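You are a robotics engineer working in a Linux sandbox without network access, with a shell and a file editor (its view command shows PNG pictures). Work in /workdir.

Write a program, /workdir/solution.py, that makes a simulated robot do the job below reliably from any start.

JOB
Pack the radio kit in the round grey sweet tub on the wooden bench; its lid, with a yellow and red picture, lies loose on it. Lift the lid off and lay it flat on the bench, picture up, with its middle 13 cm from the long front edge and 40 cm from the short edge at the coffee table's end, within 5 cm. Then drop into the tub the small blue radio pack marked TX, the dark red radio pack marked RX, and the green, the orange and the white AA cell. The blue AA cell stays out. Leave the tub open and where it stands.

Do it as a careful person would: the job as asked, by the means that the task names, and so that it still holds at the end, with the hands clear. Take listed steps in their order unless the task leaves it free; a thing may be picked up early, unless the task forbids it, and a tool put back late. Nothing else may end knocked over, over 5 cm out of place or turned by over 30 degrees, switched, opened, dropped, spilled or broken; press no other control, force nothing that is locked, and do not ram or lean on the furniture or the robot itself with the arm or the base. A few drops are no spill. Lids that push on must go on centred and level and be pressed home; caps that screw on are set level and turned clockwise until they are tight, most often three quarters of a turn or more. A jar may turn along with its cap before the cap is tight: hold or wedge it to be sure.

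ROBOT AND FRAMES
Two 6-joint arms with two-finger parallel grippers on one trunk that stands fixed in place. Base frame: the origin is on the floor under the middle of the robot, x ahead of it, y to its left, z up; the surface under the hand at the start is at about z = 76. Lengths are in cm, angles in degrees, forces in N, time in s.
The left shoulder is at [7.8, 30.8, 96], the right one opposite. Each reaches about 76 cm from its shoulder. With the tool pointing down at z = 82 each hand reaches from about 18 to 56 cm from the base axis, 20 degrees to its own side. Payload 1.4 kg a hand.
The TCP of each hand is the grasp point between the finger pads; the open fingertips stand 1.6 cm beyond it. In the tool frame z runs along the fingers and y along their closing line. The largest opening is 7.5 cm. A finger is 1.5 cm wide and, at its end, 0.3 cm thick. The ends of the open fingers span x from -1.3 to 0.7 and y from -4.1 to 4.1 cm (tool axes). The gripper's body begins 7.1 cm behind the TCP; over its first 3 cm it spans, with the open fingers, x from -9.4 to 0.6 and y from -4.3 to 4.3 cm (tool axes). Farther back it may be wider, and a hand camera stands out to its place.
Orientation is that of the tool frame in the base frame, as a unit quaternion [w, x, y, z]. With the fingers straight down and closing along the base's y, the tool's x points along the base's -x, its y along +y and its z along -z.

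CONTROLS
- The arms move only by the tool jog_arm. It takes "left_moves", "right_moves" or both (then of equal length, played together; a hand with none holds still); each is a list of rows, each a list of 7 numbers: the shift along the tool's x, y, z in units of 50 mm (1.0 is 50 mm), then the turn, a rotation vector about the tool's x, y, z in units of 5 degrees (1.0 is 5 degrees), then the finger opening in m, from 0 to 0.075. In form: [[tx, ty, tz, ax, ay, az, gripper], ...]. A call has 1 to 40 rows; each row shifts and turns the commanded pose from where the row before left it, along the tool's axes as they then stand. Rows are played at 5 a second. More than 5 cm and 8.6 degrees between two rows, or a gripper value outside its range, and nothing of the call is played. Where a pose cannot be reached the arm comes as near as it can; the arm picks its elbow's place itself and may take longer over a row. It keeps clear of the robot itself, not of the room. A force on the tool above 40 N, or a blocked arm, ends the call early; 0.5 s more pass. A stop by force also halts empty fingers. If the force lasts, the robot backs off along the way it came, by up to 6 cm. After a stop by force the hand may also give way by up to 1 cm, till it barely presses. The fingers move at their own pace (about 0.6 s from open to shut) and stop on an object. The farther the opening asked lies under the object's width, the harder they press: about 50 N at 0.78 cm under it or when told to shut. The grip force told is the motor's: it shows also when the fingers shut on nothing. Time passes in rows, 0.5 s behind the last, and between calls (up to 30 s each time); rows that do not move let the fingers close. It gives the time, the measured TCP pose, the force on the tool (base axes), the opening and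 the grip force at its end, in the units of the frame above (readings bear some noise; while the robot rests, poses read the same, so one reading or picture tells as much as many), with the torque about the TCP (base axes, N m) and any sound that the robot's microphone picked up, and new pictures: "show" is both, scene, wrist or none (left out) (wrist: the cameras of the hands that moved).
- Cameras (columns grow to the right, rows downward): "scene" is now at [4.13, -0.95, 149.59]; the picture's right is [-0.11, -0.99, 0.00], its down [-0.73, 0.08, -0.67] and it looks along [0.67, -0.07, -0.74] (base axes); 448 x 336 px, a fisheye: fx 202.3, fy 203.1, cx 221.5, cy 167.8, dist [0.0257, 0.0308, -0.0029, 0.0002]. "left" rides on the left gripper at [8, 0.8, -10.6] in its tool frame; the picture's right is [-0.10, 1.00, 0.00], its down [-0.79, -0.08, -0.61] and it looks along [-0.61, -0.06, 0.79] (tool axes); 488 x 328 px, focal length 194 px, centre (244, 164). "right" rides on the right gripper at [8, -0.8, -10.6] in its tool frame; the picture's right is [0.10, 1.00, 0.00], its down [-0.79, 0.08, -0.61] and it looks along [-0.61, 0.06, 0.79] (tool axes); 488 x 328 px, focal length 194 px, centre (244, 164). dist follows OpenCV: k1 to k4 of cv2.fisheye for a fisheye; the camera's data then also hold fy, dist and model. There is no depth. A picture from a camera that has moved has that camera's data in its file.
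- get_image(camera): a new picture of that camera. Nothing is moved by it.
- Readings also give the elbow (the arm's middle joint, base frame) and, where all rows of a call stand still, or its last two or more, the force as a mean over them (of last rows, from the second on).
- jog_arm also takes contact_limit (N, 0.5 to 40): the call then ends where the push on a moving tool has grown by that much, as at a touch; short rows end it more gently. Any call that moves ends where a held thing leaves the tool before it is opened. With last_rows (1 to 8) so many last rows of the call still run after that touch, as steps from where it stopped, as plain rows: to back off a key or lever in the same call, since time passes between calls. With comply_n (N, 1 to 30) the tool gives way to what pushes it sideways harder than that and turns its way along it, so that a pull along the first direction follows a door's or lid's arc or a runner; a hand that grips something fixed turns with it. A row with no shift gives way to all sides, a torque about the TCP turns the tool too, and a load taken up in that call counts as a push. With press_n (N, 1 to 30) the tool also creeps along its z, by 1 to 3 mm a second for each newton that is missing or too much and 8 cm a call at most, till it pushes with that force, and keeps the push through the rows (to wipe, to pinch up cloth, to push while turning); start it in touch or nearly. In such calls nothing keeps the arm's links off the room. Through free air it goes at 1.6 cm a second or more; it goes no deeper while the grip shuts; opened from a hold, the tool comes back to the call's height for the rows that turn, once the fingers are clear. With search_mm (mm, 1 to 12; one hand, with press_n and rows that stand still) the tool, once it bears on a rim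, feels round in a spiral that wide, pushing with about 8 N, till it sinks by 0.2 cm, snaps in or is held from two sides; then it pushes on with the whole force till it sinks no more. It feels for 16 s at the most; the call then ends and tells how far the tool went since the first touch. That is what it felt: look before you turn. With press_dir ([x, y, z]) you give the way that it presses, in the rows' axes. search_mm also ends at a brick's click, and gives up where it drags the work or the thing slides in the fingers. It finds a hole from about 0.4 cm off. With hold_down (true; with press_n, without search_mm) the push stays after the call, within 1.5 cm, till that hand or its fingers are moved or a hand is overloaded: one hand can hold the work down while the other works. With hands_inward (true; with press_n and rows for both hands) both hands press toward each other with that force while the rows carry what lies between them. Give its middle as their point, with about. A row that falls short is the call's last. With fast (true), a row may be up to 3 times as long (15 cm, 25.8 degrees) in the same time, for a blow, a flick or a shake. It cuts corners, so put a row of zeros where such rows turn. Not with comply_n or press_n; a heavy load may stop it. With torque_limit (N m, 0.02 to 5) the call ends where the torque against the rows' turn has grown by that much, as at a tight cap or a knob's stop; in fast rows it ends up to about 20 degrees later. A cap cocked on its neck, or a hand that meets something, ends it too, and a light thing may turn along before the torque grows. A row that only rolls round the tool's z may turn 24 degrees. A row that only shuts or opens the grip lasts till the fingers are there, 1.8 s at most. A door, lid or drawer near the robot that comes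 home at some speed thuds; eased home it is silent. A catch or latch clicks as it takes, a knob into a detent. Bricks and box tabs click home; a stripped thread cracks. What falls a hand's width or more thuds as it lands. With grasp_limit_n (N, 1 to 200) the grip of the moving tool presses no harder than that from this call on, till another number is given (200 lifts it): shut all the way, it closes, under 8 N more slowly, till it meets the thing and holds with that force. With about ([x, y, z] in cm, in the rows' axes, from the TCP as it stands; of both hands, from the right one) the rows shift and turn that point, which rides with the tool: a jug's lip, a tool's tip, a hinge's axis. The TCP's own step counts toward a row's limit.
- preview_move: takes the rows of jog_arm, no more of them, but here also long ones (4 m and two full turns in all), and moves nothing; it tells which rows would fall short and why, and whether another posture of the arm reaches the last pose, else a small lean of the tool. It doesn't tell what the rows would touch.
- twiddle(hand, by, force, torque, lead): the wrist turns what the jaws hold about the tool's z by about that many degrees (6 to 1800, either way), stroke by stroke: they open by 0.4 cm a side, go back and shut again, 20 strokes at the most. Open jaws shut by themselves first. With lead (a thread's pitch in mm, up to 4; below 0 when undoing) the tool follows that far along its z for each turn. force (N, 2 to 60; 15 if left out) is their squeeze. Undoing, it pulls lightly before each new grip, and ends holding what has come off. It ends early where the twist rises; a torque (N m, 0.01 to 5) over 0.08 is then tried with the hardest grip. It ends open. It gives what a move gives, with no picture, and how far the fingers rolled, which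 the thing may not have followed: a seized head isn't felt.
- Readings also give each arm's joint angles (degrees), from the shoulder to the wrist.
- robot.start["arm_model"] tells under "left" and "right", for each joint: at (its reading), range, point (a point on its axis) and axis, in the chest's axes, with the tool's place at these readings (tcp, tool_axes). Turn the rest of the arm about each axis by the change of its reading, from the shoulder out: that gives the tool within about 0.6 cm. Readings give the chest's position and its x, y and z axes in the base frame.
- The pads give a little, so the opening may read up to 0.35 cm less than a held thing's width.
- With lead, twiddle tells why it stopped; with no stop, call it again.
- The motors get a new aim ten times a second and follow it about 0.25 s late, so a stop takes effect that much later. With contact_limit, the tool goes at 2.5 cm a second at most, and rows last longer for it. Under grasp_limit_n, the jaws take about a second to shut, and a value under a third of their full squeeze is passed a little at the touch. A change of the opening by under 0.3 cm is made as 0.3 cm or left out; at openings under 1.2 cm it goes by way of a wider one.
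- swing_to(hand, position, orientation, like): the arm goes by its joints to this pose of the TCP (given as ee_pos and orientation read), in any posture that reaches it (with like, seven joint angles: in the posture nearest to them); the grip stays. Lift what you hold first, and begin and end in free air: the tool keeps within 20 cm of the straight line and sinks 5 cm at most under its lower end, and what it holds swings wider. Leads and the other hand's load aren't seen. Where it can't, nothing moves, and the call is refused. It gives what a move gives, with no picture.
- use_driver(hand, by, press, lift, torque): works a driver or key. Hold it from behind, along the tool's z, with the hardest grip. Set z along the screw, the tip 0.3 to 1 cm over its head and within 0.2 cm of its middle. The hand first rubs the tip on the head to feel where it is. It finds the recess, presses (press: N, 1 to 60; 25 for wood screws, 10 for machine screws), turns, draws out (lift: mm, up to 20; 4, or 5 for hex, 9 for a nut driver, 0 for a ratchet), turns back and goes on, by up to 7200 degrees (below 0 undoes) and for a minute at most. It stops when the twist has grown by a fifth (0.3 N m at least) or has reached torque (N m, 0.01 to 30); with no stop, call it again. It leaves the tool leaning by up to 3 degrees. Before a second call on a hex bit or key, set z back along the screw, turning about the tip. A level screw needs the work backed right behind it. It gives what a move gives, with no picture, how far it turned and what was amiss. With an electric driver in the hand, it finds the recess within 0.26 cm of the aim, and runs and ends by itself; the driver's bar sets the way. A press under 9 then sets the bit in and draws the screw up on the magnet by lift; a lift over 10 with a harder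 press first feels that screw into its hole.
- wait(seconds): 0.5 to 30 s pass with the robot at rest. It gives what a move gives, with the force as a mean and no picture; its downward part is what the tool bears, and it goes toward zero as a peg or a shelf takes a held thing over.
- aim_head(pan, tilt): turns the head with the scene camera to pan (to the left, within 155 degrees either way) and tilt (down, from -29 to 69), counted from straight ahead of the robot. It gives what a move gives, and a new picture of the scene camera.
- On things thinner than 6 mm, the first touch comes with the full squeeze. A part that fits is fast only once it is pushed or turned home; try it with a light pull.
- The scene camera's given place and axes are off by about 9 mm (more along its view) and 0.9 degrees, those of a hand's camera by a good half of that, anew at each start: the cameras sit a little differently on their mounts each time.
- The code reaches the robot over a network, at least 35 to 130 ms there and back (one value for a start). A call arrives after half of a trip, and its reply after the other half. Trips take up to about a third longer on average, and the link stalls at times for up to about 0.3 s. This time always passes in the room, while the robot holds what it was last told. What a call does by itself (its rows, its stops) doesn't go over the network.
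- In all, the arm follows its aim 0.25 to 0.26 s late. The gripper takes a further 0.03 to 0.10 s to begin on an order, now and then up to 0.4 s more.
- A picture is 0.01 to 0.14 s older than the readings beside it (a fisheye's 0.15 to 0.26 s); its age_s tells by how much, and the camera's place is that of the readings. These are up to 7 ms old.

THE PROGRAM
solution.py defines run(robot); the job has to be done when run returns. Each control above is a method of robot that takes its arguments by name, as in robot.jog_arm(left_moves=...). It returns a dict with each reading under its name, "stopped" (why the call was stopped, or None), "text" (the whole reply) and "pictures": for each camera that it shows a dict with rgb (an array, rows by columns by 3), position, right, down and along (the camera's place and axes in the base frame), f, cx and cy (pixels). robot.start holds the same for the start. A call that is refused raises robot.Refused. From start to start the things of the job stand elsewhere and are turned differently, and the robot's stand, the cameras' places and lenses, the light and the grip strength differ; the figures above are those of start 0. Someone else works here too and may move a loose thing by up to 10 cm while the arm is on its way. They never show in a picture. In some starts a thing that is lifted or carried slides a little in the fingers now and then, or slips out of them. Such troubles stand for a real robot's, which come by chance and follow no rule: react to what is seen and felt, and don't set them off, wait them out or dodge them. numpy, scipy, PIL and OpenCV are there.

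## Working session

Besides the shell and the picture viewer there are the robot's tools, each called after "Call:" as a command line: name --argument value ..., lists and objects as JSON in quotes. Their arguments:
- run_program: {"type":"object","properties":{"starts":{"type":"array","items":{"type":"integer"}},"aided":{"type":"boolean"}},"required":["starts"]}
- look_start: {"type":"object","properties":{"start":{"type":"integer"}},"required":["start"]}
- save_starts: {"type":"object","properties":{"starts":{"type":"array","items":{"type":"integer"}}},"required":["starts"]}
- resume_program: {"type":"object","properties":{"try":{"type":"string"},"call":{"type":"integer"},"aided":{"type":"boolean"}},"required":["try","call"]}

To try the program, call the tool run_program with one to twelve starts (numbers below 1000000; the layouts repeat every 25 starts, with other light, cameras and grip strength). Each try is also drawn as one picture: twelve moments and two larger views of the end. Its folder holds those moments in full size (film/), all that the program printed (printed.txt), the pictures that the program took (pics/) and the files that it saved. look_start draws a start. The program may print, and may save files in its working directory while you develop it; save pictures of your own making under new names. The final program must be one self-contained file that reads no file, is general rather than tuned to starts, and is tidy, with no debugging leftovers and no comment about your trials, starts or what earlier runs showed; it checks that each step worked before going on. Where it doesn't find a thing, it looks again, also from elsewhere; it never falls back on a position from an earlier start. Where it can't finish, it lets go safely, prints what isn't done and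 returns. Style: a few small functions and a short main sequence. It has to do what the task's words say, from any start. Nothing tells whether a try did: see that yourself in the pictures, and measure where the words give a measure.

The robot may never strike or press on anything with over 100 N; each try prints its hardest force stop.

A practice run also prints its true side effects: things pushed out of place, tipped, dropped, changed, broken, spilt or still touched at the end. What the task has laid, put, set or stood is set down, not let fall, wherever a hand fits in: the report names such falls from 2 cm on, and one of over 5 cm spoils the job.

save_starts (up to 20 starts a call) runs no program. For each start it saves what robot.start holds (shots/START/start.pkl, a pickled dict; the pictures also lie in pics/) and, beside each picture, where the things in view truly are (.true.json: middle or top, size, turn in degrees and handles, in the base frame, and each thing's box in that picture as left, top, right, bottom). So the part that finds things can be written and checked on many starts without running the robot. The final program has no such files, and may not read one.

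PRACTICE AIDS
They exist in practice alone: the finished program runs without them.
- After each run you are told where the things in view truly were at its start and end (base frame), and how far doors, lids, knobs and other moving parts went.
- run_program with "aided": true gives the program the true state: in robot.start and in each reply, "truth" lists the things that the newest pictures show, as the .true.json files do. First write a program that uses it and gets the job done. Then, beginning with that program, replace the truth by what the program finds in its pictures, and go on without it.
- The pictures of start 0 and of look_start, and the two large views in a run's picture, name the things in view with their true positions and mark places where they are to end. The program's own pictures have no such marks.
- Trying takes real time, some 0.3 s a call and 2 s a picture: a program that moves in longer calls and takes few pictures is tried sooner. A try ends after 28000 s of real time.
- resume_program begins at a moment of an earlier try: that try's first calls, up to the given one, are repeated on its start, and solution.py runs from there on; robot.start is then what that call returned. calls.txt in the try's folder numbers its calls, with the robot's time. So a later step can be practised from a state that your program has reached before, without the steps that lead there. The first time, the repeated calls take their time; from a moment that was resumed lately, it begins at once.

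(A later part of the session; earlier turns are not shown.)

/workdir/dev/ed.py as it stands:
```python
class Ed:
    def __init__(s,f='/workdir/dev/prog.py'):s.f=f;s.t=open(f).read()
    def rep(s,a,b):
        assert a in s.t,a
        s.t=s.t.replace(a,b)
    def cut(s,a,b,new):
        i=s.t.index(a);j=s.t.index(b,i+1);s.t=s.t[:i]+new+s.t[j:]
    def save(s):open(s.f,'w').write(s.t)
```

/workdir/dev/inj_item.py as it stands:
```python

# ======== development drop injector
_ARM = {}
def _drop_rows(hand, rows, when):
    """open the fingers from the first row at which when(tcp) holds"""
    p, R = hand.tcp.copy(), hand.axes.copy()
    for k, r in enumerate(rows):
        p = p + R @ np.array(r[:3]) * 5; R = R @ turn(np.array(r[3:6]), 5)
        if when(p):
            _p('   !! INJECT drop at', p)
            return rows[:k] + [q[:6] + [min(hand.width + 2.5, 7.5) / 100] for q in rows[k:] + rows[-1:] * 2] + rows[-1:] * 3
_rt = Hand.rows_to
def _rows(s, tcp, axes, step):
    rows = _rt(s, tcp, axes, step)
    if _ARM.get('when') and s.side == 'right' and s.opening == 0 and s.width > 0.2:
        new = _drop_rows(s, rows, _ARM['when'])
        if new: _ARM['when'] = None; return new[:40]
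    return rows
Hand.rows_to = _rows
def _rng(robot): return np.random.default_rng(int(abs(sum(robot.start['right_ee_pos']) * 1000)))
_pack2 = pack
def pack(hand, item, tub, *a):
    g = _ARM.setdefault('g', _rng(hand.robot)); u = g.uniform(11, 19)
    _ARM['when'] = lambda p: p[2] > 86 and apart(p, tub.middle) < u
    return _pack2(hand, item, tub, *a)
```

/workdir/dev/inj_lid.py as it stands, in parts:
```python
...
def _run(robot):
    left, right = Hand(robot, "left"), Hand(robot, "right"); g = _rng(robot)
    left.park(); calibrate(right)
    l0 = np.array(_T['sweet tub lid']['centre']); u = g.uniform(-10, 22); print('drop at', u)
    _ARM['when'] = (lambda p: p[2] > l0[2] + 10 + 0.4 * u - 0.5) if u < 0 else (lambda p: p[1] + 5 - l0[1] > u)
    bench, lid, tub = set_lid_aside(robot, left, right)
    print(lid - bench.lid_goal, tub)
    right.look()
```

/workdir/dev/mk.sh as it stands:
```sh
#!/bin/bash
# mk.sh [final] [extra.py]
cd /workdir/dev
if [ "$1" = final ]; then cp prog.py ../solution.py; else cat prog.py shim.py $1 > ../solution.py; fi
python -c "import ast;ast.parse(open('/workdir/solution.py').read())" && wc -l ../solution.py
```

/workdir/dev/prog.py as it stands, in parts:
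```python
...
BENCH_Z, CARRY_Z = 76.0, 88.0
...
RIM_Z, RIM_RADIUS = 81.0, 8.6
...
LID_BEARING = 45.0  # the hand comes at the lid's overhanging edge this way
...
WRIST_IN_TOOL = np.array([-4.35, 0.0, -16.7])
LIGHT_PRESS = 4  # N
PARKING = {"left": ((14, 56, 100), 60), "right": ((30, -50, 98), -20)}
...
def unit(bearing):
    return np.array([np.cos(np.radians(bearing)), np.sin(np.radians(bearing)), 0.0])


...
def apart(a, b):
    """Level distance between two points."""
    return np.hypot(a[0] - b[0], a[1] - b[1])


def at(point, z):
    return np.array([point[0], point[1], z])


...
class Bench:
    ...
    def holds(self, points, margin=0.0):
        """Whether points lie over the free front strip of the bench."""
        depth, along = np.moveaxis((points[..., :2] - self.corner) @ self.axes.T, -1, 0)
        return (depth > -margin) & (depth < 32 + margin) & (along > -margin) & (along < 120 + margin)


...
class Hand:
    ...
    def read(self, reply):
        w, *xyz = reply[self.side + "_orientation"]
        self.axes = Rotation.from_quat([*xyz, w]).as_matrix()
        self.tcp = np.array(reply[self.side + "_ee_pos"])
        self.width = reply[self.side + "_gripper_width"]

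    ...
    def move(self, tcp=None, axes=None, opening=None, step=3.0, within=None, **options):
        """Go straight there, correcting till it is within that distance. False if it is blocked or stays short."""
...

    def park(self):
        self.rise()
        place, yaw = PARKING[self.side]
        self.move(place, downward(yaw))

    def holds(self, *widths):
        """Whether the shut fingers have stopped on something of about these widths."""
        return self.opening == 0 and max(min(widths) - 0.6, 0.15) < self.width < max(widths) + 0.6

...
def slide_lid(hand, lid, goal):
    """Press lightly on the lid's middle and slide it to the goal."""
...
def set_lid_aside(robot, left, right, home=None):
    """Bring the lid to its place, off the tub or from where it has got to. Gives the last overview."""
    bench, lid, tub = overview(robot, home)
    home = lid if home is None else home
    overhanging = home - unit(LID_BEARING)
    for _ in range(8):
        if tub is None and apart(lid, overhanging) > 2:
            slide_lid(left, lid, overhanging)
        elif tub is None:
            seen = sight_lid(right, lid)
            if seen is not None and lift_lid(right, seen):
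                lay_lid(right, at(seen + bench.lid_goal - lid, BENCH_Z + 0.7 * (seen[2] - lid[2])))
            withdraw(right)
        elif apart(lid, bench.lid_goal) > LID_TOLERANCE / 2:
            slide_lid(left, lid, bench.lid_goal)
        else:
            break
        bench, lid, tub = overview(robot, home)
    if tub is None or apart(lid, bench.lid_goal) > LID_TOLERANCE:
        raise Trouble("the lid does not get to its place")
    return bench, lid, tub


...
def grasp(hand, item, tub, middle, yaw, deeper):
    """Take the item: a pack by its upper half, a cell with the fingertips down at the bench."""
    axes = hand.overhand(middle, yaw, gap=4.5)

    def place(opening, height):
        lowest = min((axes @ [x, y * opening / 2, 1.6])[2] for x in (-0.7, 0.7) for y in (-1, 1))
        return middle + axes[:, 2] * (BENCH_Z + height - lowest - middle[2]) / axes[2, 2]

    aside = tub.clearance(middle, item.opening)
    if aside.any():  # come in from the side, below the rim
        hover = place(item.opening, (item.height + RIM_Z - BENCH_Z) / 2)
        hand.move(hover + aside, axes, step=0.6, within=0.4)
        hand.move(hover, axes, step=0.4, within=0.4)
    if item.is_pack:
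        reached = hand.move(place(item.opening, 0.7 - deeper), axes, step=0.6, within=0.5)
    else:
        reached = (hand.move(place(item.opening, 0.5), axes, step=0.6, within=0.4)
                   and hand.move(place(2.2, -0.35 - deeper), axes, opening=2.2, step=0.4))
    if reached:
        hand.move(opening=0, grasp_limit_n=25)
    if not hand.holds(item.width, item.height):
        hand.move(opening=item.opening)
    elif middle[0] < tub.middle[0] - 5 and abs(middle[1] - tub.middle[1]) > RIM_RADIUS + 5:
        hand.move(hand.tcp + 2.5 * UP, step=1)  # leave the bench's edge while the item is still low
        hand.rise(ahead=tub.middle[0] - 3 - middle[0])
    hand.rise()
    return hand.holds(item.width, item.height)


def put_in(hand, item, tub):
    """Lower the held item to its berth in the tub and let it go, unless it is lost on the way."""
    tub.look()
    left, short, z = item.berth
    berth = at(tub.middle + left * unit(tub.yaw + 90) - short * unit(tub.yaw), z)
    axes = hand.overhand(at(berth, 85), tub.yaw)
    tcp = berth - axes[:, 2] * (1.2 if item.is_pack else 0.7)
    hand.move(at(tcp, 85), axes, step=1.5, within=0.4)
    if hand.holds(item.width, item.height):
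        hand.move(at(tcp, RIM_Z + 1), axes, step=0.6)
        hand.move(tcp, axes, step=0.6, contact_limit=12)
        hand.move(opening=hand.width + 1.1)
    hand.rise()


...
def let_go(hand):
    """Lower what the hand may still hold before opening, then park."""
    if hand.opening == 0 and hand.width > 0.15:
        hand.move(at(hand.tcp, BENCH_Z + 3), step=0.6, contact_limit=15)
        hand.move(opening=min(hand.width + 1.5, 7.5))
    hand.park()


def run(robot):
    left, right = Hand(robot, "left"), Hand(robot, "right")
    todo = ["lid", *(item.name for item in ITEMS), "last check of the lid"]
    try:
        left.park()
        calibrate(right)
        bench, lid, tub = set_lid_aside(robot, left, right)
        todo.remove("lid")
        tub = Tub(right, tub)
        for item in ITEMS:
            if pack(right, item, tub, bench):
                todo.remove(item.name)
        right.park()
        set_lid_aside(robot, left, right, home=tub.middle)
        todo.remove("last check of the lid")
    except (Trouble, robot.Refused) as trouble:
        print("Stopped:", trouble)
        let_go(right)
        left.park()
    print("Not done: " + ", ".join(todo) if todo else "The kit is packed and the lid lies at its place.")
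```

View /tmp/m2.png

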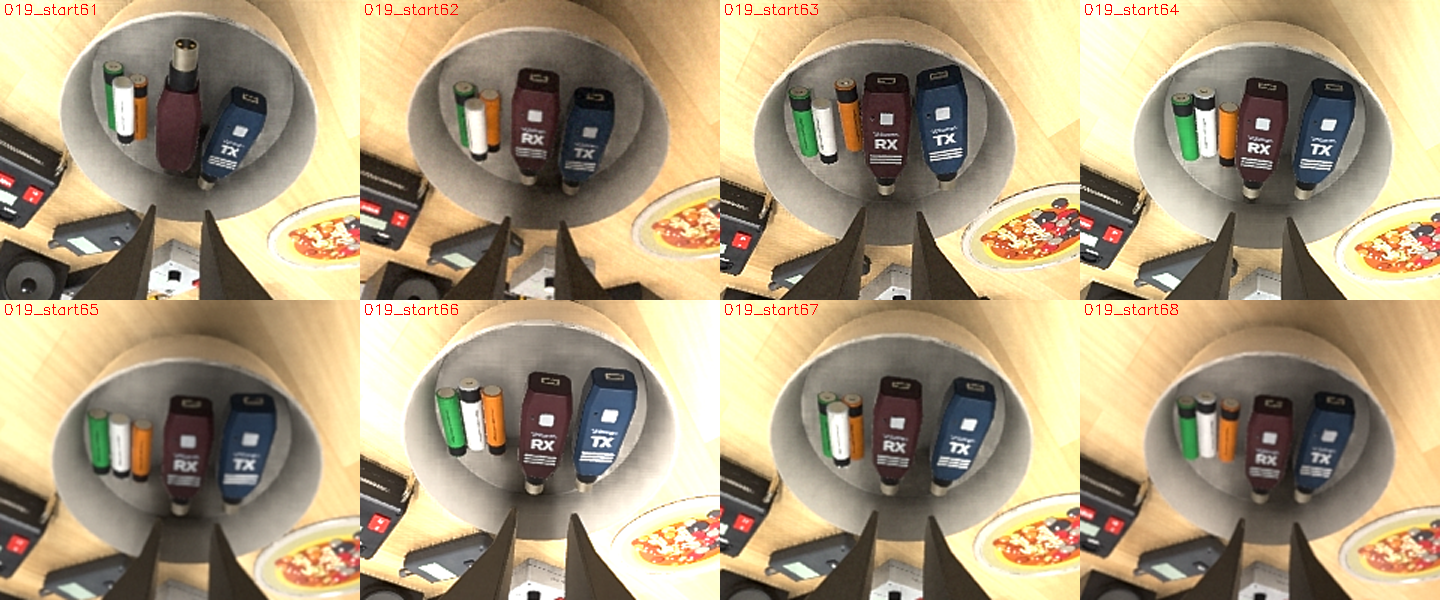

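```bash
cd /workdir; grep -h -B3 "put_in.*FAIL" runs/019_start6[13]/trace.txt | grep -v '!!' | cut -c1-190; awk '$1>=62 && $1<=96' runs/019_start61/trace.txt | cut -c1-170;  awk '$1>=120 && $1<=165' runs/019_start63/trace.txt | cut -c1-170
```

```text
142   mv put_in x1 [50.35  0.56 85.03] err [-0.13  0.11  0.03] w 1.28 F [-5.4, -3.8, 0.5]  held [-0.8  1.   1. ] t3
143   mv put_in x1 [50.76  0.69 82.51] err [0.28 0.24 0.51] w 1.28 F [0.4, 0.7, 1.5]  held [-0.8  1.   1. ] t2
144   mv put_in x1 [50.46  0.53 81.27] err [-0.02  0.08  1.71] w 1.28 F [-2.0, -1.6, -0.3] FAIL held [-0.7  0.9  1. ] t3
--
165   mv put_in x1 [50.92 -0.26 85.09] err [-0.02 -0.19  0.09] w 1.28 F [-4.8, -2.9, -0.2]  held [-1.  1.  1.] t4
166   mv put_in x1 [51.28  0.15 82.5 ] err [0.34 0.22 0.5 ] w 1.28 F [0.7, -0.9, 1.1]  held [-1.   1.   0.9] t4
167   mv put_in x1 [50.61 -0.22 80.08] err [-0.33 -0.15 -0.28] w 1.28 F [-2.1, -2.1, -0.9] FAIL held [-0.9  0.9  0.9] t4
--
 51   mv put_in x1 [44.73  7.78 85.02] err [-0.03  0.03  0.02] w 3.26 F [-5.2, -5.4, -1.2]  held [ 0.4 -0.3  1.5] t90
 52   mv put_in x1 [44.76  7.86 82.07] err [0.   0.11 0.07] w 3.26 F [1.8, 1.6, 0.5]  held [ 0.5 -0.4  1.4] t90
 53   mv put_in x1 [44.58  7.69 81.24] err [-0.18 -0.06  2.01] w 3.26 F [-2.0, -1.8, -1.2] FAIL held [ 0.5 -0.3  1.5] t89
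 62 find_item [(([ 46.33, -12.88]), -3)] | true [48.5, -12.0, 77.3] 0 t90
 63   mv close_in x1 [ 43.48 -12.7   84.31] err [-0.28  0.06 -0.09] w 5.0 F [-3.5, -0.6, 0.5]  
 64 find_item [(([ 46.41, -12.88]), -3)] | true [48.5, -12.0, 77.3] 0 t90
 65   mv close_in x1 [ 44.67 -12.82  81.85] err [-0.1  -0.02 -0.01] w 5.0 F [-3.8, -0.9, 1.0]  
 66 find_item [(([ 46.62, -12.75]), -2)] | true [48.5, -12.0, 77.3] 0 t90
 66 pack_middle shift 0.0
 67   mv grasp x1 [ 46.24 -12.89  78.52] err [ 0.02 -0.15  0.08] w 5.0 F [-4.2, -1.3, 0.3]  
 68   mv grasp x1 [ 46.54 -12.73  78.55] err [0.3  0.16 0.03] w 3.2 F [-3.2, -1.4, 0.5]  held [-1.5  0.8  1.8] t90
 69    !! stopped in row 6 (right hand): the held thing left the tool; the commanded pose is now the measured one 
 70   mv rise x2 [ 46.36 -12.74  87.38] err [-0.18 -0.01 -0.62] w 0.0 F [5.3, 1.5, 0.0]  
 70 grasp False | true [48.8, -17.8, 77.4] 40 t87
 71   mv locate x1 [ 43.97 -30.19  94.73] err [-0.03 -0.19  0.73] w 0.0 F [-7.1, 0.2, -2.8]  
 72 find_item [(([ 47.72, -18.09]), 38)] | true [48.8, -17.8, 77.4] 40 t87
 73   mv close_in x1 [ 44.52 -20.61  88.12] err [ 0.02  0.02 -0.51] w 5.04 F [5.3, 0.8, 0.1]  
 74 find_item [(([ 47.09, -18.72]), 38)] | true [48.8, -17.8, 77.4] 40 t87
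 76   mv close_in x2 [ 44.93 -20.21  84.32] err [-0.13  0.08 -0.08] w 5.04 F [0.5, -0.5, 1.0]  
 77 find_item [(([ 41.35, -13.47]), -58)] | true [40.9, -12.9, 77.4] -47 t87
 78   mv rise x1 [ 44.7  -20.28  86.88] err [-0.23 -0.07 -1.12] w 5.04 F [-0.3, -0.9, -1.8]  
 79   mv locate x1 [ 42.14 -11.88  94.96] err [0.14 0.12 0.96] w 2.24 F [6.3, 2.6, 2.8]  held [ 1.9 -0.3 17.5] t87
 80 find_item [(([ 40.52, -14.55]), -51)] | true [40.9, -12.9, 77.4] -47 t87
 81   mv close_in x1 [ 37.98 -11.37  88.14] err [ 0.06  0.01 -0.49] w 5.04 F [2.2, 2.5, -0.7]  
 82 find_item [(([ 41.43, -15.36]), -51)] | true [40.9, -12.9, 77.4] -47 t87
 84   mv close_in x2 [ 39.74 -13.56  84.21] err [-0.08 -0.2  -0.19] w 5.04 F [-3.9, -1.9, -0.4]  
 85 find_item [(([ 41.74, -15.04]), -52)] | true [40.9, -12.9, 77.4] -47 t87
 86   mv close_in x1 [ 40.79 -13.78  81.97] err [ 0.06 -0.03  0.11] w 5.04 F [-1.2, -0.7, 1.6]  
 87 find_item [(([ 41.93, -15.06]), -52)] | true [40.9, -12.9, 77.4] -47 t87
 87 pack_middle shift 1.3
 88   mv grasp x1 [ 41.05 -13.6   78.17] err [0.12 0.16 0.03] w 5.04 F [-1.4, -0.9, 2.3]  
 89   mv grasp x1 [ 41.06 -13.61  78.08] err [ 0.01 -0.01 -0.09] w 3.28 F [-0.5, -0.2, 0.7]  held [0.8 0.4 0.4] t88
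 90   mv grasp x1 [ 40.32 -14.02  79.44] err [-0.74 -0.41 -1.14] w 3.28 F [-0.2, -0.6, -2.0]  held [0.8 0.3 0.5] t88
 91   mv rise x1 [ 44.83 -13.98  88.6 ] err [0.11 0.04 0.6 ] w 3.28 F [-3.4, -0.5, -2.9]  held [0.8 0.3 0.4] t88
 91 grasp True | true [44.7, -13.3, 87.9] -49 t88
 92   mv look x1 [45.58  0.96 89.44] err [ 0.08 -0.21  0.44] w 3.28 F [-6.4, -5.3, -2.1]  held [-0.4  0.9  0.8] t86
 93 fit_rim [48.44  3.89 80.59] | true [48.0, 5.0, 78.5] 0 t0
 94   mv put_in x1 [47.74  2.71 85.05] err [-0.33  0.08  0.05] w 3.28 F [-8.5, -7.7, -0.4]  held [-0.4  0.9  0.8] t87
 95   mv put_in x1 [48.48  3.03 82.42] err [0.41 0.4  0.42] w 3.28 F [-0.3, -0.4, 2.1]  held [-0.5  1.1  0.7] t85
 96   mv put_in x1 [48.1   2.59 79.22] err [ 0.03 -0.04 -0.01] w 3.28 F [-0.7, -0.7, 0.3]  held [-0.4  1.   0.8] t86
120 find_item [(([ 58.29, -34.55]), 21)] | true [57.9, -34.4, 76.7] 17 t0
122   mv close_in x2 [ 57.09 -35.05  80.26] err [ 0.07  0.   -0.2 ] w 3.44 F [-6.8, 1.0, 0.4]  
123 find_item [(([ 58.31, -34.19]), 19)] | true [57.9, -34.4, 76.7] 17 t0
124   mv grasp x1 [ 57.62 -34.2   78.25] err [-0.16  0.18  0.01] w 3.44 F [-5.8, 0.7, 1.3]  
125   mv grasp x1 [ 58.08 -34.29  77.67] err [ 0.01 -0.01  0.28] w 2.23 F [-7.7, 0.2, 1.5]  
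126   mv grasp x1 [ 58.32 -34.34  77.68] err [ 0.24 -0.05  0.01] w 1.3 F [-6.4, 0.3, 1.4]  held [ 0.7 -0.2  0.8] t1
127    !! stopped in row 7 (right hand): the held thing left the tool; the commanded pose is now the measured one 
128   mv rise x2 [ 58.16 -34.3   87.34] err [-0.16  0.04 -0.66] w 0.0 F [-3.3, 1.4, -2.1]  
128 grasp False | true [58.0, -34.5, 76.7] 14 t36
129   mv locate x1 [ 44.36 -30.03  94.13] err [ 0.36 -0.03  0.13] w 0.0 F [4.8, -0.4, 2.4]  
130 find_item [(([ 58.93, -34.39]), 16)] | true [58.0, -34.5, 76.7] 14 t36
131   mv close_in x1 [ 54.38 -35.44  88.55] err [-0.6   0.07  0.57] w 3.4 F [-5.1, 1.2, -1.3]  
132 find_item [(([ 58.79, -34.82]), 16)] | true [58.0, -34.5, 76.7] 14 t36
133   mv close_in x1 [ 56.49 -35.56  83.33] err [ 0.01 -0.08  0.05] w 3.4 F [-9.2, 0.7, -0.7]  
134 find_item [(([ 58.31, -34.78]), 16)] | true [58.0, -34.5, 76.7] 14 t36
136   mv close_in x2 [ 57.03 -34.97  80.34] err [ 0.04  0.17 -0.12] w 3.4 F [1.3, -0.6, 0.8]  
137 find_item [(([ 58.46, -34.41]), 18)] | true [58.0, -34.5, 76.7] 14 t36
139   mv grasp x2 [ 57.94 -34.6   78.12] err [ 0.02 -0.02 -0.12] w 3.4 F [-5.7, 0.9, -0.6]  
140   mv grasp x1 [ 58.38 -34.51  77.69] err [ 0.06 -0.06  0.6 ] w 2.21 F [-8.3, -0.2, 1.1]  
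141   mv grasp x1 [ 58.72 -34.58  77.64] err [ 0.34 -0.07 -0.05] w 1.28 F [-4.9, 0.0, 3.5]  held [ 1.  -0.2  0.6] t20
142    !! stopped in row 7 (right hand): the held thing left the tool; the commanded pose is now the measured one 
143   mv rise x2 [ 58.44 -34.56  87.04] err [-0.28  0.02 -0.96] w 0.09 F [-7.8, 1.6, -2.9]  
143 grasp False | true [60.6, -35.2, 76.7] -6 t0
144   mv locate x1 [ 42.01 -12.05  94.24] err [ 0.01 -0.05  0.24] w 0.09 F [-2.2, -1.4, -1.8]  
145 find_item [(([ 63.93, -35.45]), -3)] | true [60.6, -35.2, 76.7] -6 t0
146   mv close_in x1 [ 58.38 -35.31  88.35] err [-0.3  -0.2   0.86] w 3.38 F [-6.4, 0.5, -1.1]  
147 find_item [(([ 61.11, -35.64]), -6)] | true [60.6, -35.2, 76.7] -6 t0
148   mv close_in x1 [ 59.18 -35.25  83.31] err [0.45 0.15 0.03] w 3.38 F [-7.9, 1.5, -0.3]  
149 find_item [(([ 61.22, -35.4 ]), -2)] | true [60.6, -35.2, 76.7] -6 t0
150   mv close_in x1 [ 59.62 -35.33  80.48] err [-0.23  0.03  0.02] w 3.38 F [-9.2, 0.4, 1.0]  
151 find_item [(([ 61.67, -35.37]), -5)] | true [60.6, -35.2, 76.7] -6 t0
152   mv grasp x1 [ 61.1  -35.26  78.27] err [-0.01  0.07  0.03] w 3.38 F [-8.8, 1.5, 0.9]  
153   mv grasp x1 [ 61.75 -35.4   77.71] err [ 0.12 -0.03  0.92] w 2.18 F [-8.8, 1.1, 2.7]  
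154   mv grasp x1 [ 61.84 -35.48  77.69] err [ 0.09 -0.08 -0.02] w 1.3 F [4.8, -0.2, 3.5]  held [ 1.6 -0.2  0.5] t0
156   mv rise x2 [ 58.71 -35.13  88.04] err [-0.14  0.06  0.04] w 1.3 F [5.7, -1.4, -0.9]  held [ 1.6 -0.2  0.6] t0
156 grasp True | true [57.4, -35.2, 86.9] -7 t0
157   mv look x1 [44.99  3.17 89.79] err [0.17 0.01 0.79] w 1.3 F [0.3, 1.2, -0.6]  held [ 2.  -0.1  0.7] t1
158 fit_rim [47.82  5.75 81.36] | true [47.8, 5.3, 78.5] 0 t0
159   mv put_in x1 [49.77  2.25 85.1 ] err [ 0.03 -0.02  0.1 ] w 1.3 F [-8.1, -4.2, -1.7]  held [2.  0.  0.7] t2
160   mv put_in x1 [49.79  2.33 82.45] err [0.05 0.06 0.45] w 1.3 F [-1.2, -0.7, 1.1]  held [ 2.  -0.1  0.7] t2
161   mv put_in x1 [49.74  2.31 79.57] err [-0.    0.04  0.01] w 1.3 F [-1.1, -0.7, 1.3]  held [ 2.1 -0.1  0.6] t1
162   mv put_in x1 [49.77  2.37 79.54] err [ 0.03  0.06 -0.03] w 2.39 F [-0.8, -0.8, 1.8]  
164   mv rise x2 [49.09  1.75 88.39] err [ 0.12 -0.03  0.39] w 2.39 F [7.3, 4.4, 0.3]  
164 put_in None
165   mv look x1 [44.72  3.31 89.07] err [-0.02  0.12  0.07] w 2.39 F [5.7, 4.7, 0.6]  
```

```bash
cd /workdir/dev; sed -i 's/contact_limit=12/contact_limit=16/' prog.py; cat drops.py; python drops.py 015 | cut -c1-250; sed -i 's/g.uniform(-10, 22)/g.uniform(-3, 8)/' inj_lid.py; ./mk.sh inj_lid.py
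```

```text
import sys,glob,re,numpy as np
for d in sorted(glob.glob(f'/workdir/runs/{sys.argv[1]}*')):
    tr=open(d+'/trace.txt').read();print(d.split('/')[-1])
    for sec in tr.split('=====')[1:]:
        L=sec.split('\n');name=L[0];k=next((i for i,l in enumerate(L) if 'INJECT' in l),None)
        if k is None: print('  ',name,'no drop');continue
        R=L[k:];tub=np.array(eval(re.search(r'fit_circle.*true (\[.*?\])',sec)[1])) if 'fit_circle' in sec else np.zeros(3)
        f=next((l for l in R if 'find_item' in l or 'packed' in l));m=re.search(r'true (\[.*?\]) (.*)',f);p=np.array(eval(m[1]))
        ev=[l[:3].strip()+':'+' '.join(l[3:].split()[:2]) for l in R[1:] if re.search(r'FAIL|!!|grasp (True|False)|packed|shows_in',l)]
        print('  ',name,'fell at r=%.1f az=%.0f z=%.1f'%(np.hypot(*(p-tub)[:2]),np.degrees(np.arctan2(*(p-tub)[1::-1])),p[2]),m[2],'| lookouts',sum('mv locate' in l for l in R),'from',f[:3],ev)
015_start25
015_start26
015_start27
015_start28
015_start29
015_start30
807 ../solution.py
```

Call:
run_program --starts '[25,26,27,28,29]' --aided true

```text
start 25: the program ran to its end; ended at 117 s after 60 calls; force stops 0; side effects: none; picture: runs/020_start25/film.png
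truly, at the start (base frame, cm): sweet tub lid middle [40.7, 4.0, 81.3], turned -90.0 degrees; green AA cell middle [32.1, -17.9, 76.7], turned 62.0 degrees; sweet tub middle [43.0, 5.0, 78.5], turned -90.0 degrees; orange AA cell middle [44.5, -24.5, 76.7], turned -150.0 degrees; white AA cell middle [32.5, -26.4, 76.7], turned 111.0 degrees; radio receiver middle [43.5, -12.0, 77.3], turned -90.0 degrees; radio transmitter middle [31.5, -12.0, 77.3], turned -90.0 degrees; radio transmitter power button middle [28.4, -12.0, 78.7], slid to -0.0 (shut 0.0, open 0.2); copy button middle [57.4, -17.1, 79.9], slid to -0.0 (shut 0.0, open 0.2); backup drive power switch middle [59.6, -14.2, 80.0], turned to -12.0 degrees (shut -12.0, open 12.0); card backup drive middle [59.5, -17.5, 77.8], turned -101.0 degrees; red memory card middle [61.3, -17.9, 79.5], turned -101.0 degrees; cable test button middle [58.6, 42.0, 80.5], slid to -0.0 (shut 0.0, open 0.2); erase button middle [59.4, -7.3, 80.5], slid to -0.0 (shut 0.0, open 0.2); cell test button middle [62.0, -31.4, 78.5], slid to -0.0 (shut 0.0, open 0.2); stop button middle [59.0, -4.7, 80.5], slid to -0.0 (shut 0.0, open 0.2)
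truly, at the end (base frame, cm): sweet tub lid middle [41.5, 31.3, 76.2], turned -155.0 degrees; test bench top [63.5, -5.0, 76.0], turned -90.0 degrees; green AA cell middle [32.1, -17.9, 76.7], turned 62.0 degrees; sweet tub middle [44.0, 2.7, 78.5], turned -84.0 degrees; orange AA cell middle [44.5, -24.5, 76.7], turned -150.0 degrees; white AA cell middle [32.5, -26.4, 76.7], turned 111.0 degrees; radio receiver middle [43.5, -12.0, 77.3], turned -90.0 degrees; radio transmitter middle [31.5, -12.0, 77.3], turned -90.0 degrees; blue AA cell middle [58.0, -45.8, 76.7], turned -55.0 degrees; clear adapter pack middle [61.5, -57.5, 76.8], turned -99.0 degrees; cell test button middle [62.0, -31.4, 78.5], slid to -0.0 (shut 0.0, open 0.2); sponge middle [61.5, -69.0, 77.6]; cell tester middle [63.5, -29.5, 77.6], turned -80.0 degrees
truly, parts that move: radio transmitter power button slides from 0 (shut) to 2 (open) mm: -0 at the start, -0 to -0 on the way, -0 at the end; copy button slides from 0 (shut) to 2 (open) mm: -0 at the start, -0 to -0 on the way, -0 at the end; backup drive power switch turns from -12 (shut) to 12 (open) degrees: -12 at the start, -12 to -12 on the way, -12 at the end; cable test button slides from 0 (shut) to 2 (open) mm: -0 at the start, -0 to -0 on the way, -0 at the end; erase button slides from 0 (shut) to 2 (open) mm: -0 at the start, -0 to -0 on the way, -0 at the end; cell test button slides from 0 (shut) to 2 (open) mm: -0 at the start, -0 to -0 on the way, -0 at the end; stop button slides from 0 (shut) to 2 (open) mm: -0 at the start, -0 to -0 on the way, -0 at the end; record button slides from 0 (shut) to 2 (open) mm: -0 at the start, -0 to -0 on the way, -0 at the end
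drop at 4.967407146928112
[1.5 1.  0.5] [42.9   2.85 81.  ]

start 26: the program ran to its end; ended at 93 s after 50 calls; force stops 0; side effects: none; picture: runs/020_start26/film.png
truly, at the start (base frame, cm): sweet tub lid middle [40.7, 4.0, 81.3], turned -90.0 degrees; green AA cell middle [30.3, -16.4, 76.7], turned -76.0 degrees; sweet tub middle [43.0, 5.0, 78.5], turned -90.0 degrees; white AA cell middle [43.9, -24.9, 76.7], turned 34.0 degrees; radio receiver middle [43.5, -12.0, 77.3], turned -90.0 degrees; radio transmitter middle [31.5, -12.0, 77.3], turned -90.0 degrees; radio transmitter power button middle [28.4, -12.0, 78.7], slid to -0.0 (shut 0.0, open 0.2); copy button middle [57.4, -17.1, 79.9], slid to -0.0 (shut 0.0, open 0.2); cable test button middle [58.6, 42.0, 80.5], slid to -0.0 (shut 0.0, open 0.2); backup drive power switch middle [59.6, -14.2, 80.0], turned to -12.0 degrees (shut -12.0, open 12.0); erase button middle [59.4, -7.3, 80.5], slid to -0.0 (shut 0.0, open 0.2); card backup drive middle [59.5, -17.5, 77.8], turned -101.0 degrees; stop button middle [59.0, -4.7, 80.5], slid to -0.0 (shut 0.0, open 0.2); red memory card middle [61.3, -17.9, 79.5], turned -101.0 degrees; cable tester power switch middle [59.9, 53.1, 80.6], turned to -12.0 degrees (shut -12.0, open 12.0); record button middle [58.6, -2.1, 80.5], slid to -0.0 (shut 0.0, open 0.2)
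truly, at the end (base frame, cm): sweet tub lid middle [40.8, 30.1, 76.2], turned -111.0 degrees; test bench top [63.5, -5.0, 76.0], turned -90.0 degrees; green AA cell middle [30.3, -16.4, 76.7], turned -76.0 degrees; sweet tub middle [42.6, 7.7, 78.5], turned -80.0 degrees; orange AA cell middle [52.8, -33.9, 76.7], turned -158.0 degrees; white AA cell middle [43.9, -24.9, 76.7], turned 34.0 degrees; radio receiver middle [43.5, -12.0, 77.3], turned -90.0 degrees; radio transmitter middle [31.5, -12.0, 77.3], turned -90.0 degrees; blue AA cell middle [58.0, -45.8, 76.7], turned -55.0 degrees; clear adapter pack middle [61.5, -57.5, 76.8], turned -99.0 degrees; cell test button middle [62.0, -31.4, 78.5], slid to -0.0 (shut 0.0, open 0.2); sponge middle [61.5, -69.0, 77.6]; cell tester middle [63.5, -29.5, 77.6], turned -80.0 degrees
truly, parts that move: radio transmitter power button slides from 0 (shut) to 2 (open) mm: -0 at the start, -0 to -0 on the way, -0 at the end; copy button slides from 0 (shut) to 2 (open) mm: -0 at the start, -0 to -0 on the way, -0 at the end; cable test button slides from 0 (shut) to 2 (open) mm: -0 at the start, -0 to -0 on the way, -0 at the end; backup drive power switch turns from -12 (shut) to 12 (open) degrees: -12 at the start, -12 to -12 on the way, -12 at the end; erase button slides from 0 (shut) to 2 (open) mm: -0 at the start, -0 to -0 on the way, -0 at the end; stop button slides from 0 (shut) to 2 (open) mm: -0 at the start, -0 to -0 on the way, -0 at the end; cable tester power switch turns from -12 (shut) to 12 (open) degrees: -12 at the start, -12 to -12 on the way, -12 at the end; record button slides from 0 (shut) to 2 (open) mm: -0 at the start, -0 to -0 on the way, -0 at the end
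drop at 0.4293727961255418
[ 0.46 -0.15  0.5 ] [40.8  8.7 81. ]

start 27: the program ran to its end; ended at 95 s after 42 calls; force stops 0; side effects: none; picture: runs/020_start27/film.png
truly, at the start (base frame, cm): sweet tub lid middle [45.7, 4.0, 81.3], turned -90.0 degrees; green AA cell middle [37.8, -23.3, 76.7], turned -129.0 degrees; sweet tub middle [48.0, 5.0, 78.5], turned -90.0 degrees; orange AA cell middle [51.2, -31.1, 76.7], turned -92.0 degrees; white AA cell middle [36.6, -30.2, 76.7], turned -176.0 degrees; radio receiver middle [48.5, -12.0, 77.3], turned -90.0 degrees; radio transmitter middle [36.5, -12.0, 77.3], turned -90.0 degrees; cable test button middle [63.6, 42.0, 80.5], slid to -0.0 (shut 0.0, open 0.2); backup drive power switch middle [64.6, -14.2, 80.0], turned to -12.0 degrees (shut -12.0, open 12.0); card backup drive middle [64.5, -17.5, 77.8], turned -101.0 degrees; red memory card middle [66.3, -17.9, 79.5], turned -101.0 degrees; tone generator power switch middle [63.4, 26.7, 80.4], turned to -12.0 degrees (shut -12.0, open 12.0); cable tester power switch middle [64.9, 53.1, 80.6], turned to -12.0 degrees (shut -12.0, open 12.0); erase button middle [64.4, -7.3, 80.5], slid to -0.0 (shut 0.0, open 0.2); stop button middle [64.0, -4.7, 80.5], slid to -0.0 (shut 0.0, open 0.2); cable tester middle [67.2, 47.0, 78.2], turned -97.0 degrees
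truly, at the end (base frame, cm): sweet tub lid middle [43.8, 28.1, 76.2], turned -73.0 degrees; test bench top [68.5, -5.0, 76.0], turned -90.0 degrees; green AA cell middle [37.8, -23.3, 76.7], turned -129.0 degrees; sweet tub middle [47.4, 3.6, 78.5], turned -95.0 degrees; orange AA cell middle [51.2, -31.1, 76.7], turned -92.0 degrees; white AA cell middle [36.6, -30.2, 76.7], turned -176.0 degrees; radio receiver middle [48.5, -12.0, 77.3], turned -90.0 degrees; radio transmitter middle [36.5, -12.0, 77.3], turned -90.0 degrees; blue AA cell middle [63.0, -45.8, 76.7], turned -55.0 degrees; clear adapter pack middle [66.5, -57.5, 76.8], turned -99.0 degrees
truly, parts that move: cable test button slides from 0 (shut) to 2 (open) mm: -0 at the start, -0 to -0 on the way, -0 at the end; backup drive power switch turns from -12 (shut) to 12 (open) degrees: -12 at the start, -12 to -12 on the way, -12 at the end; tone generator power switch turns from -12 (shut) to 12 (open) degrees: -12 at the start, -12 to -12 on the way, -12 at the end; cable tester power switch turns from -12 (shut) to 12 (open) degrees: -12 at the start, -12 to -12 on the way, -12 at the end; erase button slides from 0 (shut) to 2 (open) mm: -0 at the start, -0 to -0 on the way, -0 at the end; stop button slides from 0 (shut) to 2 (open) mm: -0 at the start, -0 to -0 on the way, -0 at the end; record button slides from 0 (shut) to 2 (open) mm: -0 at the start, -0 to -0 on the way, -0 at the end; copy button slides from 0 (shut) to 2 (open) mm: -0 at the start, -0 to -0 on the way, -0 at the end
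drop at 7.270557216789729
[-0.98 -0.84  0.5 ] [48.9   1.05 81.  ]

start 28: the program ran to its end; ended at 92 s after 49 calls; force stops 0; side effects: none; picture: runs/020_start28/film.png
truly, at the start (base frame, cm): sweet tub lid middle [45.7, -1.0, 81.3], turned -90.0 degrees; green AA cell middle [43.2, -36.1, 76.7], turned -16.0 degrees; sweet tub middle [48.0, 0.0, 78.5], turned -90.0 degrees; orange AA cell middle [55.3, -28.8, 76.7], turned -64.0 degrees; white AA cell middle [55.9, -19.8, 76.7], turned 17.0 degrees; radio receiver middle [48.5, -17.0, 77.3], turned -90.0 degrees; radio transmitter middle [36.5, -17.0, 77.3], turned -90.0 degrees; backup drive power switch middle [64.6, -19.2, 80.0], turned to -12.0 degrees (shut -12.0, open 12.0); stop button middle [64.0, -9.7, 80.5], slid to -0.0 (shut 0.0, open 0.2); recorder power switch middle [63.3, -4.4, 80.6], turned to -12.0 degrees (shut -12.0, open 12.0); card backup drive middle [64.5, -22.5, 77.8], turned -101.0 degrees; red memory card middle [66.3, -22.9, 79.5], turned -101.0 degrees; pitch knob middle [64.6, 17.5, 80.9], turned to 135.0 degrees (shut 0.0, open 270.0)
truly, at the end (base frame, cm): sweet tub lid middle [44.7, 25.4, 76.2], turned -118.0 degrees; green AA cell middle [43.2, -36.1, 76.7], turned -16.0 degrees; sweet tub middle [47.9, 0.3, 78.5], turned -91.0 degrees; orange AA cell middle [55.3, -28.8, 76.7], turned -64.0 degrees; white AA cell middle [55.9, -19.8, 76.7], turned 17.0 degrees; radio receiver middle [48.5, -17.0, 77.3], turned -90.0 degrees; radio transmitter middle [36.5, -17.0, 77.3], turned -90.0 degrees; blue AA cell middle [63.0, -50.8, 76.7], turned -55.0 degrees; clear adapter pack middle [66.5, -62.5, 76.8], turned -99.0 degrees; cell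 test button middle [67.0, -36.4, 78.5], slid to -0.0 (shut 0.0, open 0.2)
truly, parts that move: backup drive power switch turns from -12 (shut) to 12 (open) degrees: -12 at the start, -12 to -12 on the way, -12 at the end; stop button slides from 0 (shut) to 2 (open) mm: -0 at the start, -0 to -0 on the way, -0 at the end; recorder power switch turns from -12 (shut) to 12 (open) degrees: -12 at the start, -12 to -12 on the way, -12 at the end; pitch knob turns from 0 (shut) to 270 (open) degrees: 135 at the start, 135 to 135 on the way, 135 at the end; record button slides from 0 (shut) to 2 (open) mm: -0 at the start, -0 to -0 on the way, -0 at the end; erase button slides from 0 (shut) to 2 (open) mm: -0 at the start, -0 to -0 on the way, -0 at the end; copy button slides from 0 (shut) to 2 (open) mm: -0 at the start, -0 to -0 on the way, -0 at the end; radio transmitter power button slides from 0 (shut) to 2 (open) mm: -0 at the start, -0 to -0 on the way, -0 at the end
drop at 2.3513144121480662
[-0.19  0.11  0.5 ] [47.1   1.35 81.  ]

start 29: the program ran to its end; ended at 94 s after 44 calls; force stops 0; side effects: none; picture: runs/020_start29/film.png
truly, at the start (base frame, cm): sweet tub lid middle [45.7, 4.0, 81.3], turned -90.0 degrees; green AA cell middle [40.5, -31.6, 76.7], turned 40.0 degrees; sweet tub middle [48.0, 5.0, 78.5], turned -90.0 degrees; orange AA cell middle [40.0, -23.2, 76.7], turned 155.0 degrees; radio receiver middle [48.5, -12.0, 77.3], turned -90.0 degrees; radio transmitter middle [36.5, -12.0, 77.3], turned -90.0 degrees; cable test button middle [63.6, 42.0, 80.5], slid to -0.0 (shut 0.0, open 0.2); copy button middle [62.4, -17.1, 79.9], slid to -0.0 (shut 0.0, open 0.2); backup drive power switch middle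 [64.6, -14.2, 80.0], turned to -12.0 degrees (shut -12.0, open 12.0); cable tester power switch middle [64.9, 53.1, 80.6], turned to -12.0 degrees (shut -12.0, open 12.0); tone generator power switch middle [63.4, 26.7, 80.4], turned to -12.0 degrees (shut -12.0, open 12.0); card backup drive middle [64.5, -17.5, 77.8], turned -101.0 degrees; erase button middle [64.4, -7.3, 80.5], slid to -0.0 (shut 0.0, open 0.2); stop button middle [64.0, -4.7, 80.5], slid to -0.0 (shut 0.0, open 0.2); red memory card middle [66.3, -17.9, 79.5], turned -101.0 degrees; record button middle [63.6, -2.1, 80.5], slid to -0.0 (shut 0.0, open 0.2)
truly, at the end (base frame, cm): sweet tub lid middle [45.1, 28.4, 76.2], turned -88.0 degrees; test bench top [68.5, -5.0, 76.0], turned -90.0 degrees; green AA cell middle [40.5, -31.6, 76.7], turned 40.0 degrees; sweet tub middle [47.7, 5.7, 78.5], turned -89.0 degrees; orange AA cell middle [40.0, -23.2, 76.7], turned 155.0 degrees; white AA cell middle [51.2, -34.9, 76.7], turned -3.0 degrees; radio receiver middle [48.5, -12.0, 77.3], turned -90.0 degrees; radio transmitter middle [36.5, -12.0, 77.3], turned -90.0 degrees; blue AA cell middle [63.0, -45.8, 76.7], turned -55.0 degrees; clear adapter pack middle [66.5, -57.5, 76.8], turned -99.0 degrees
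truly, parts that move: cable test button slides from 0 (shut) to 2 (open) mm: -0 at the start, -0 to -0 on the way, -0 at the end; copy button slides from 0 (shut) to 2 (open) mm: -0 at the start, -0 to -0 on the way, -0 at the end; backup drive power switch turns from -12 (shut) to 12 (open) degrees: -12 at the start, -12 to -12 on the way, -12 at the end; cable tester power switch turns from -12 (shut) to 12 (open) degrees: -12 at the start, -12 to -12 on the way, -12 at the end; tone generator power switch turns from -12 (shut) to 12 (open) degrees: -12 at the start, -12 to -12 on the way, -12 at the end; erase button slides from 0 (shut) to 2 (open) mm: -0 at the start, -0 to -0 on the way, -0 at the end; stop button slides from 0 (shut) to 2 (open) mm: -0 at the start, -0 to -0 on the way, -0 at the end; record button slides from 0 (shut) to 2 (open) mm: -0 at the start, -0 to -0 on the way, -0 at the end
drop at 5.814722800237865
[ 0.12 -1.03  0.5 ] [47.4  7.5 81. ]
```

```bash
cd /workdir; for s in 25 26 27 28 29; do echo == $s; grep -E "overview|INJECT|lift_lid|slide|FAIL" runs/020_start$s/trace.txt | grep -v 'mv lift_lid' | sed 's/corner.*lid \[/lid [/' | cut -c1-170; done
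```

```text
== 25
  4 overview lid [39.9  4.2 81.5] tub None | true [40.7, 4.0, 81.3] 0 t0 | true [43.0, 5.0, 78.5] 0 t0
 17 lift_lid True
 17    !! INJECT drop at [34.86  5.18 92.07]
 23 overview lid [39.75  9.15 81.5 ] tub None | true [40.6, 9.1, 81.3] -64 t0 | true [43.4, 6.3, 78.5] 5 t0
 24   mv slide_lid x1 [40.08  9.6  91.64] err [0.33 0.45 0.14] w 2.05 F [-5.6, 3.5, -2.0]  
 25   mv slide_lid x1 [39.87  8.92 84.96] err [ 0.12 -0.23  0.46] w 2.05 F [0.3, 0.5, 1.5]  
 27   mv slide_lid x1 [39.25  4.17 83.16] err [-0.08  0.97  0.06] w 2.01 F [-3.7, 5.6, 6.4]  
 31 overview lid [39.15  4.5  81.5 ] tub None | true [40.1, 4.5, 81.3] -63 t0 | true [42.8, 1.7, 78.5] 5 t0
 48 lift_lid True
 59 overview lid [40.8 31.5 76.5] tub [42.9   2.85 81.  ] | true [41.5, 31.3, 76.2] -65 t0 | true [44.0, 2.7, 78.5] 6 t0
== 26
  4 overview lid [39.15  5.1  81.5 ] tub None | true [40.7, 4.0, 81.3] 0 t0 | true [43.0, 5.0, 78.5] 0 t0
 18 lift_lid True
 18    !! INJECT drop at [35.03  1.1  91.81]
 24 overview lid [38.85  6.15 81.5 ] tub None | true [40.4, 5.0, 81.3] -24 t0 | true [43.4, 6.3, 78.5] 7 t0
 38 lift_lid True
 49 overview lid [39.75 30.9  76.5 ] tub [40.8  8.7 81. ] | true [40.8, 30.1, 76.2] -21 t0 | true [42.6, 7.7, 78.5] 10 t0
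== 27
  4 overview lid [47.1  1.5 81.5] tub None | true [45.7, 4.0, 81.3] 0 t0 | true [48.0, 5.0, 78.5] 0 t0
 19 lift_lid True
 19    !! INJECT drop at [40.9   7.93 90.24]
 25 overview lid [48.  14.7 76.5] tub [49.95  2.25 81.  ] | true [43.9, 17.3, 79.6] 21 t22 | true [48.0, 5.1, 78.5] 0 t0
 26   mv slide_lid x1 [48.45 15.14 91.83] err [0.45 0.44 0.33] w 2.05 F [-8.2, 2.9, -2.6]  
 27   mv slide_lid x1 [48.03 14.74 84.85] err [0.03 0.04 0.35] w 2.05 F [0.4, 0.1, 1.1]  
 29   mv slide_lid x1 [46.43 25.28 77.96] err [-0.27 -1.06 -4.86] w 2.03 F [2.9, -2.9, 5.6]  
 33 overview lid [43.95 24.3  76.5 ] tub [49.05  1.05 81.  ] | true [42.3, 26.9, 76.2] 17 t0 | true [47.4, 3.6, 78.5] -5 t0
 34   mv slide_lid x1 [43.9  24.34 92.11] err [-0.05  0.04  0.61] w 2.05 F [-5.6, 1.3, -0.6]  
 35   mv slide_lid x1 [44.16 24.35 84.69] err [0.21 0.05 0.19] w 2.05 F [0.3, -0.1, 0.7]  
 37   mv slide_lid x1 [45.78 25.86 77.87] err [-1.07 -0.46 -0.04] w 2.04 F [-5.8, -0.3, 5.8]  
 41 overview lid [45.6  25.35 76.5 ] tub [48.9   1.05 81.  ] | true [43.8, 28.1, 76.2] 17 t0 | true [47.4, 3.6, 78.5] -5 t0
== 28
  4 overview lid [45.    0.15 81.5 ] tub None | true [45.7, -1.0, 81.3] 0 t0 | true [48.0, 0.0, 78.5] 0 t0
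 18 lift_lid True
 18    !! INJECT drop at [41.39 -3.06 90.13]
 24 overview lid [43.5  -0.15 81.5 ] tub None | true [44.4, -1.1, 81.3] -27 t0 | true [47.9, 0.3, 78.5] -1 t0
 38 lift_lid True
 48 overview lid [43.5 26.4 76.5] tub [47.1   1.35 81.  ] | true [44.7, 25.4, 76.2] -28 t0 | true [47.9, 0.3, 78.5] -1 t0
== 29
  4 overview lid [45.6  5.7 81.5] tub None | true [45.7, 4.0, 81.3] 0 t0 | true [48.0, 5.0, 78.5] 0 t0
 21 lift_lid True
 21    !! INJECT drop at [40.15  4.93 92.25]
 27 overview lid [49.05 21.6  76.5 ] tub [47.4   7.35 81.  ] | true [47.4, 19.6, 79.4] 1 t20 | true [47.7, 5.7, 78.5] 1 t0
 28   mv slide_lid x1 [49.2  22.2  92.14] err [0.15 0.6  0.64] w 2.01 F [4.8, 0.1, 1.2]  
 29   mv slide_lid x1 [49.1  21.74 84.73] err [0.05 0.14 0.23] w 2.01 F [0.1, 0.5, 1.0]  
 31   mv slide_lid x1 [44.89 29.54 77.97] err [ 0.54 -1.22 -2.7 ] w 1.98 F [3.7, -3.5, 6.0]  
 35 overview lid [44.55 26.1  76.5 ] tub [47.4  7.5 81. ] | true [45.2, 24.8, 76.2] 2 t0 | true [47.7, 5.7, 78.5] 1 t0
 36   mv slide_lid x1 [44.42 25.95 91.95] err [-0.13 -0.15  0.45] w 2.01 F [-6.4, 1.2, -1.4]  
 37   mv slide_lid x1 [44.61 26.14 85.02] err [0.06 0.04 0.52] w 2.01 F [0.9, -0.4, 1.0]  
 39   mv slide_lid x1 [44.58 29.52 77.99] err [ 0.2  -1.24 -0.01] w 1.98 F [3.5, -2.1, 6.8]  
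 43 overview lid [44.4 29.7 76.5] tub [47.4  7.5 81. ] | true [45.1, 28.4, 76.2] 2 t0 | true [47.7, 5.7, 78.5] 1 t0
```

```bash
cd /workdir/dev; python - <<'EOF'
from ed import Ed
e=Ed()
e.rep('''    overhanging = home - unit(LID_BEARING)
    for _ in range(8):
        if tub is None and apart(lid, overhanging) > 2:
            slide_lid(left, lid, overhanging)
        elif tub is None:
''','''    for _ in range(6):
        if tub is None:
''')
e.rep('''    def park(self):''','''    def set_down(self, tcp, axes):
        """Lower the held thing till it is there or touches something, and let it go."""
        self.move(at(tcp, RIM_Z + 1), axes, step=0.6)
        self.move(tcp, axes, step=0.6, contact_limit=TOUCH)
        self.move(opening=min(self.width + 1.1, 7.5))

    def park(self):''')
e.rep('''        hand.move(at(tcp, RIM_Z + 1), axes, step=0.6)
        hand.move(tcp, axes, step=0.6, contact_limit=16)
        hand.move(opening=hand.width + 1.1)
''','''        hand.set_down(tcp, axes)
''')
e.rep('''        hand.move(at(hand.tcp, BENCH_Z + 3), step=0.6, contact_limit=15)
        hand.move(opening=min(hand.width + 1.5, 7.5))
''','''        hand.set_down(at(hand.tcp, BENCH_Z + 3), hand.axes)
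''')
e.rep('LIGHT_PRESS = 4  # N','LIGHT_PRESS, TOUCH, GRIP = 4, 16, 25  # N')
e.rep('grasp_limit_n=25','grasp_limit_n=GRIP')
e.rep('''        let_go(right)
        left.park()
''','''        let_go(right)
        let_go(left)
''')
e.save()
s=open('inj_item.py').read()
s=s[:s.index('_pack2 = pack')]+'''_grasp2 = grasp
def grasp(hand, item, tub, middle, yaw, deeper):
    g = _ARM.setdefault('g', _rng(hand.robot))
    if not _ARM.get(item.name):
        _ARM[item.name] = 1; z = g.uniform(81, 87)
        _ARM['when'] = lambda p: p[2] > z and hand.holds(item.width, item.height) and abs(hand.width - item.width) < 0.3
    return _grasp2(hand, item, tub, middle, yaw, deeper)
_put2 = put_in
def put_in(hand, item, tub):
    g = _ARM['g']
    if _ARM[item.name] == 1:
        _ARM[item.name] = 2; u = g.uniform(2, 17)
        _ARM['when'] = lambda p: p[2] > 86 and apart(p, tub.middle) < u and hand.holds(item.width, item.height)
    _put2(hand, item, tub); _ARM['when'] = None
'''
open('inj_item.py','w').write(s)
EOF
sed -i 's/fit_circle/fit_rim/g' drops.py; ./mk.sh inj_item.py
```

```text
813 ../solution.py
```

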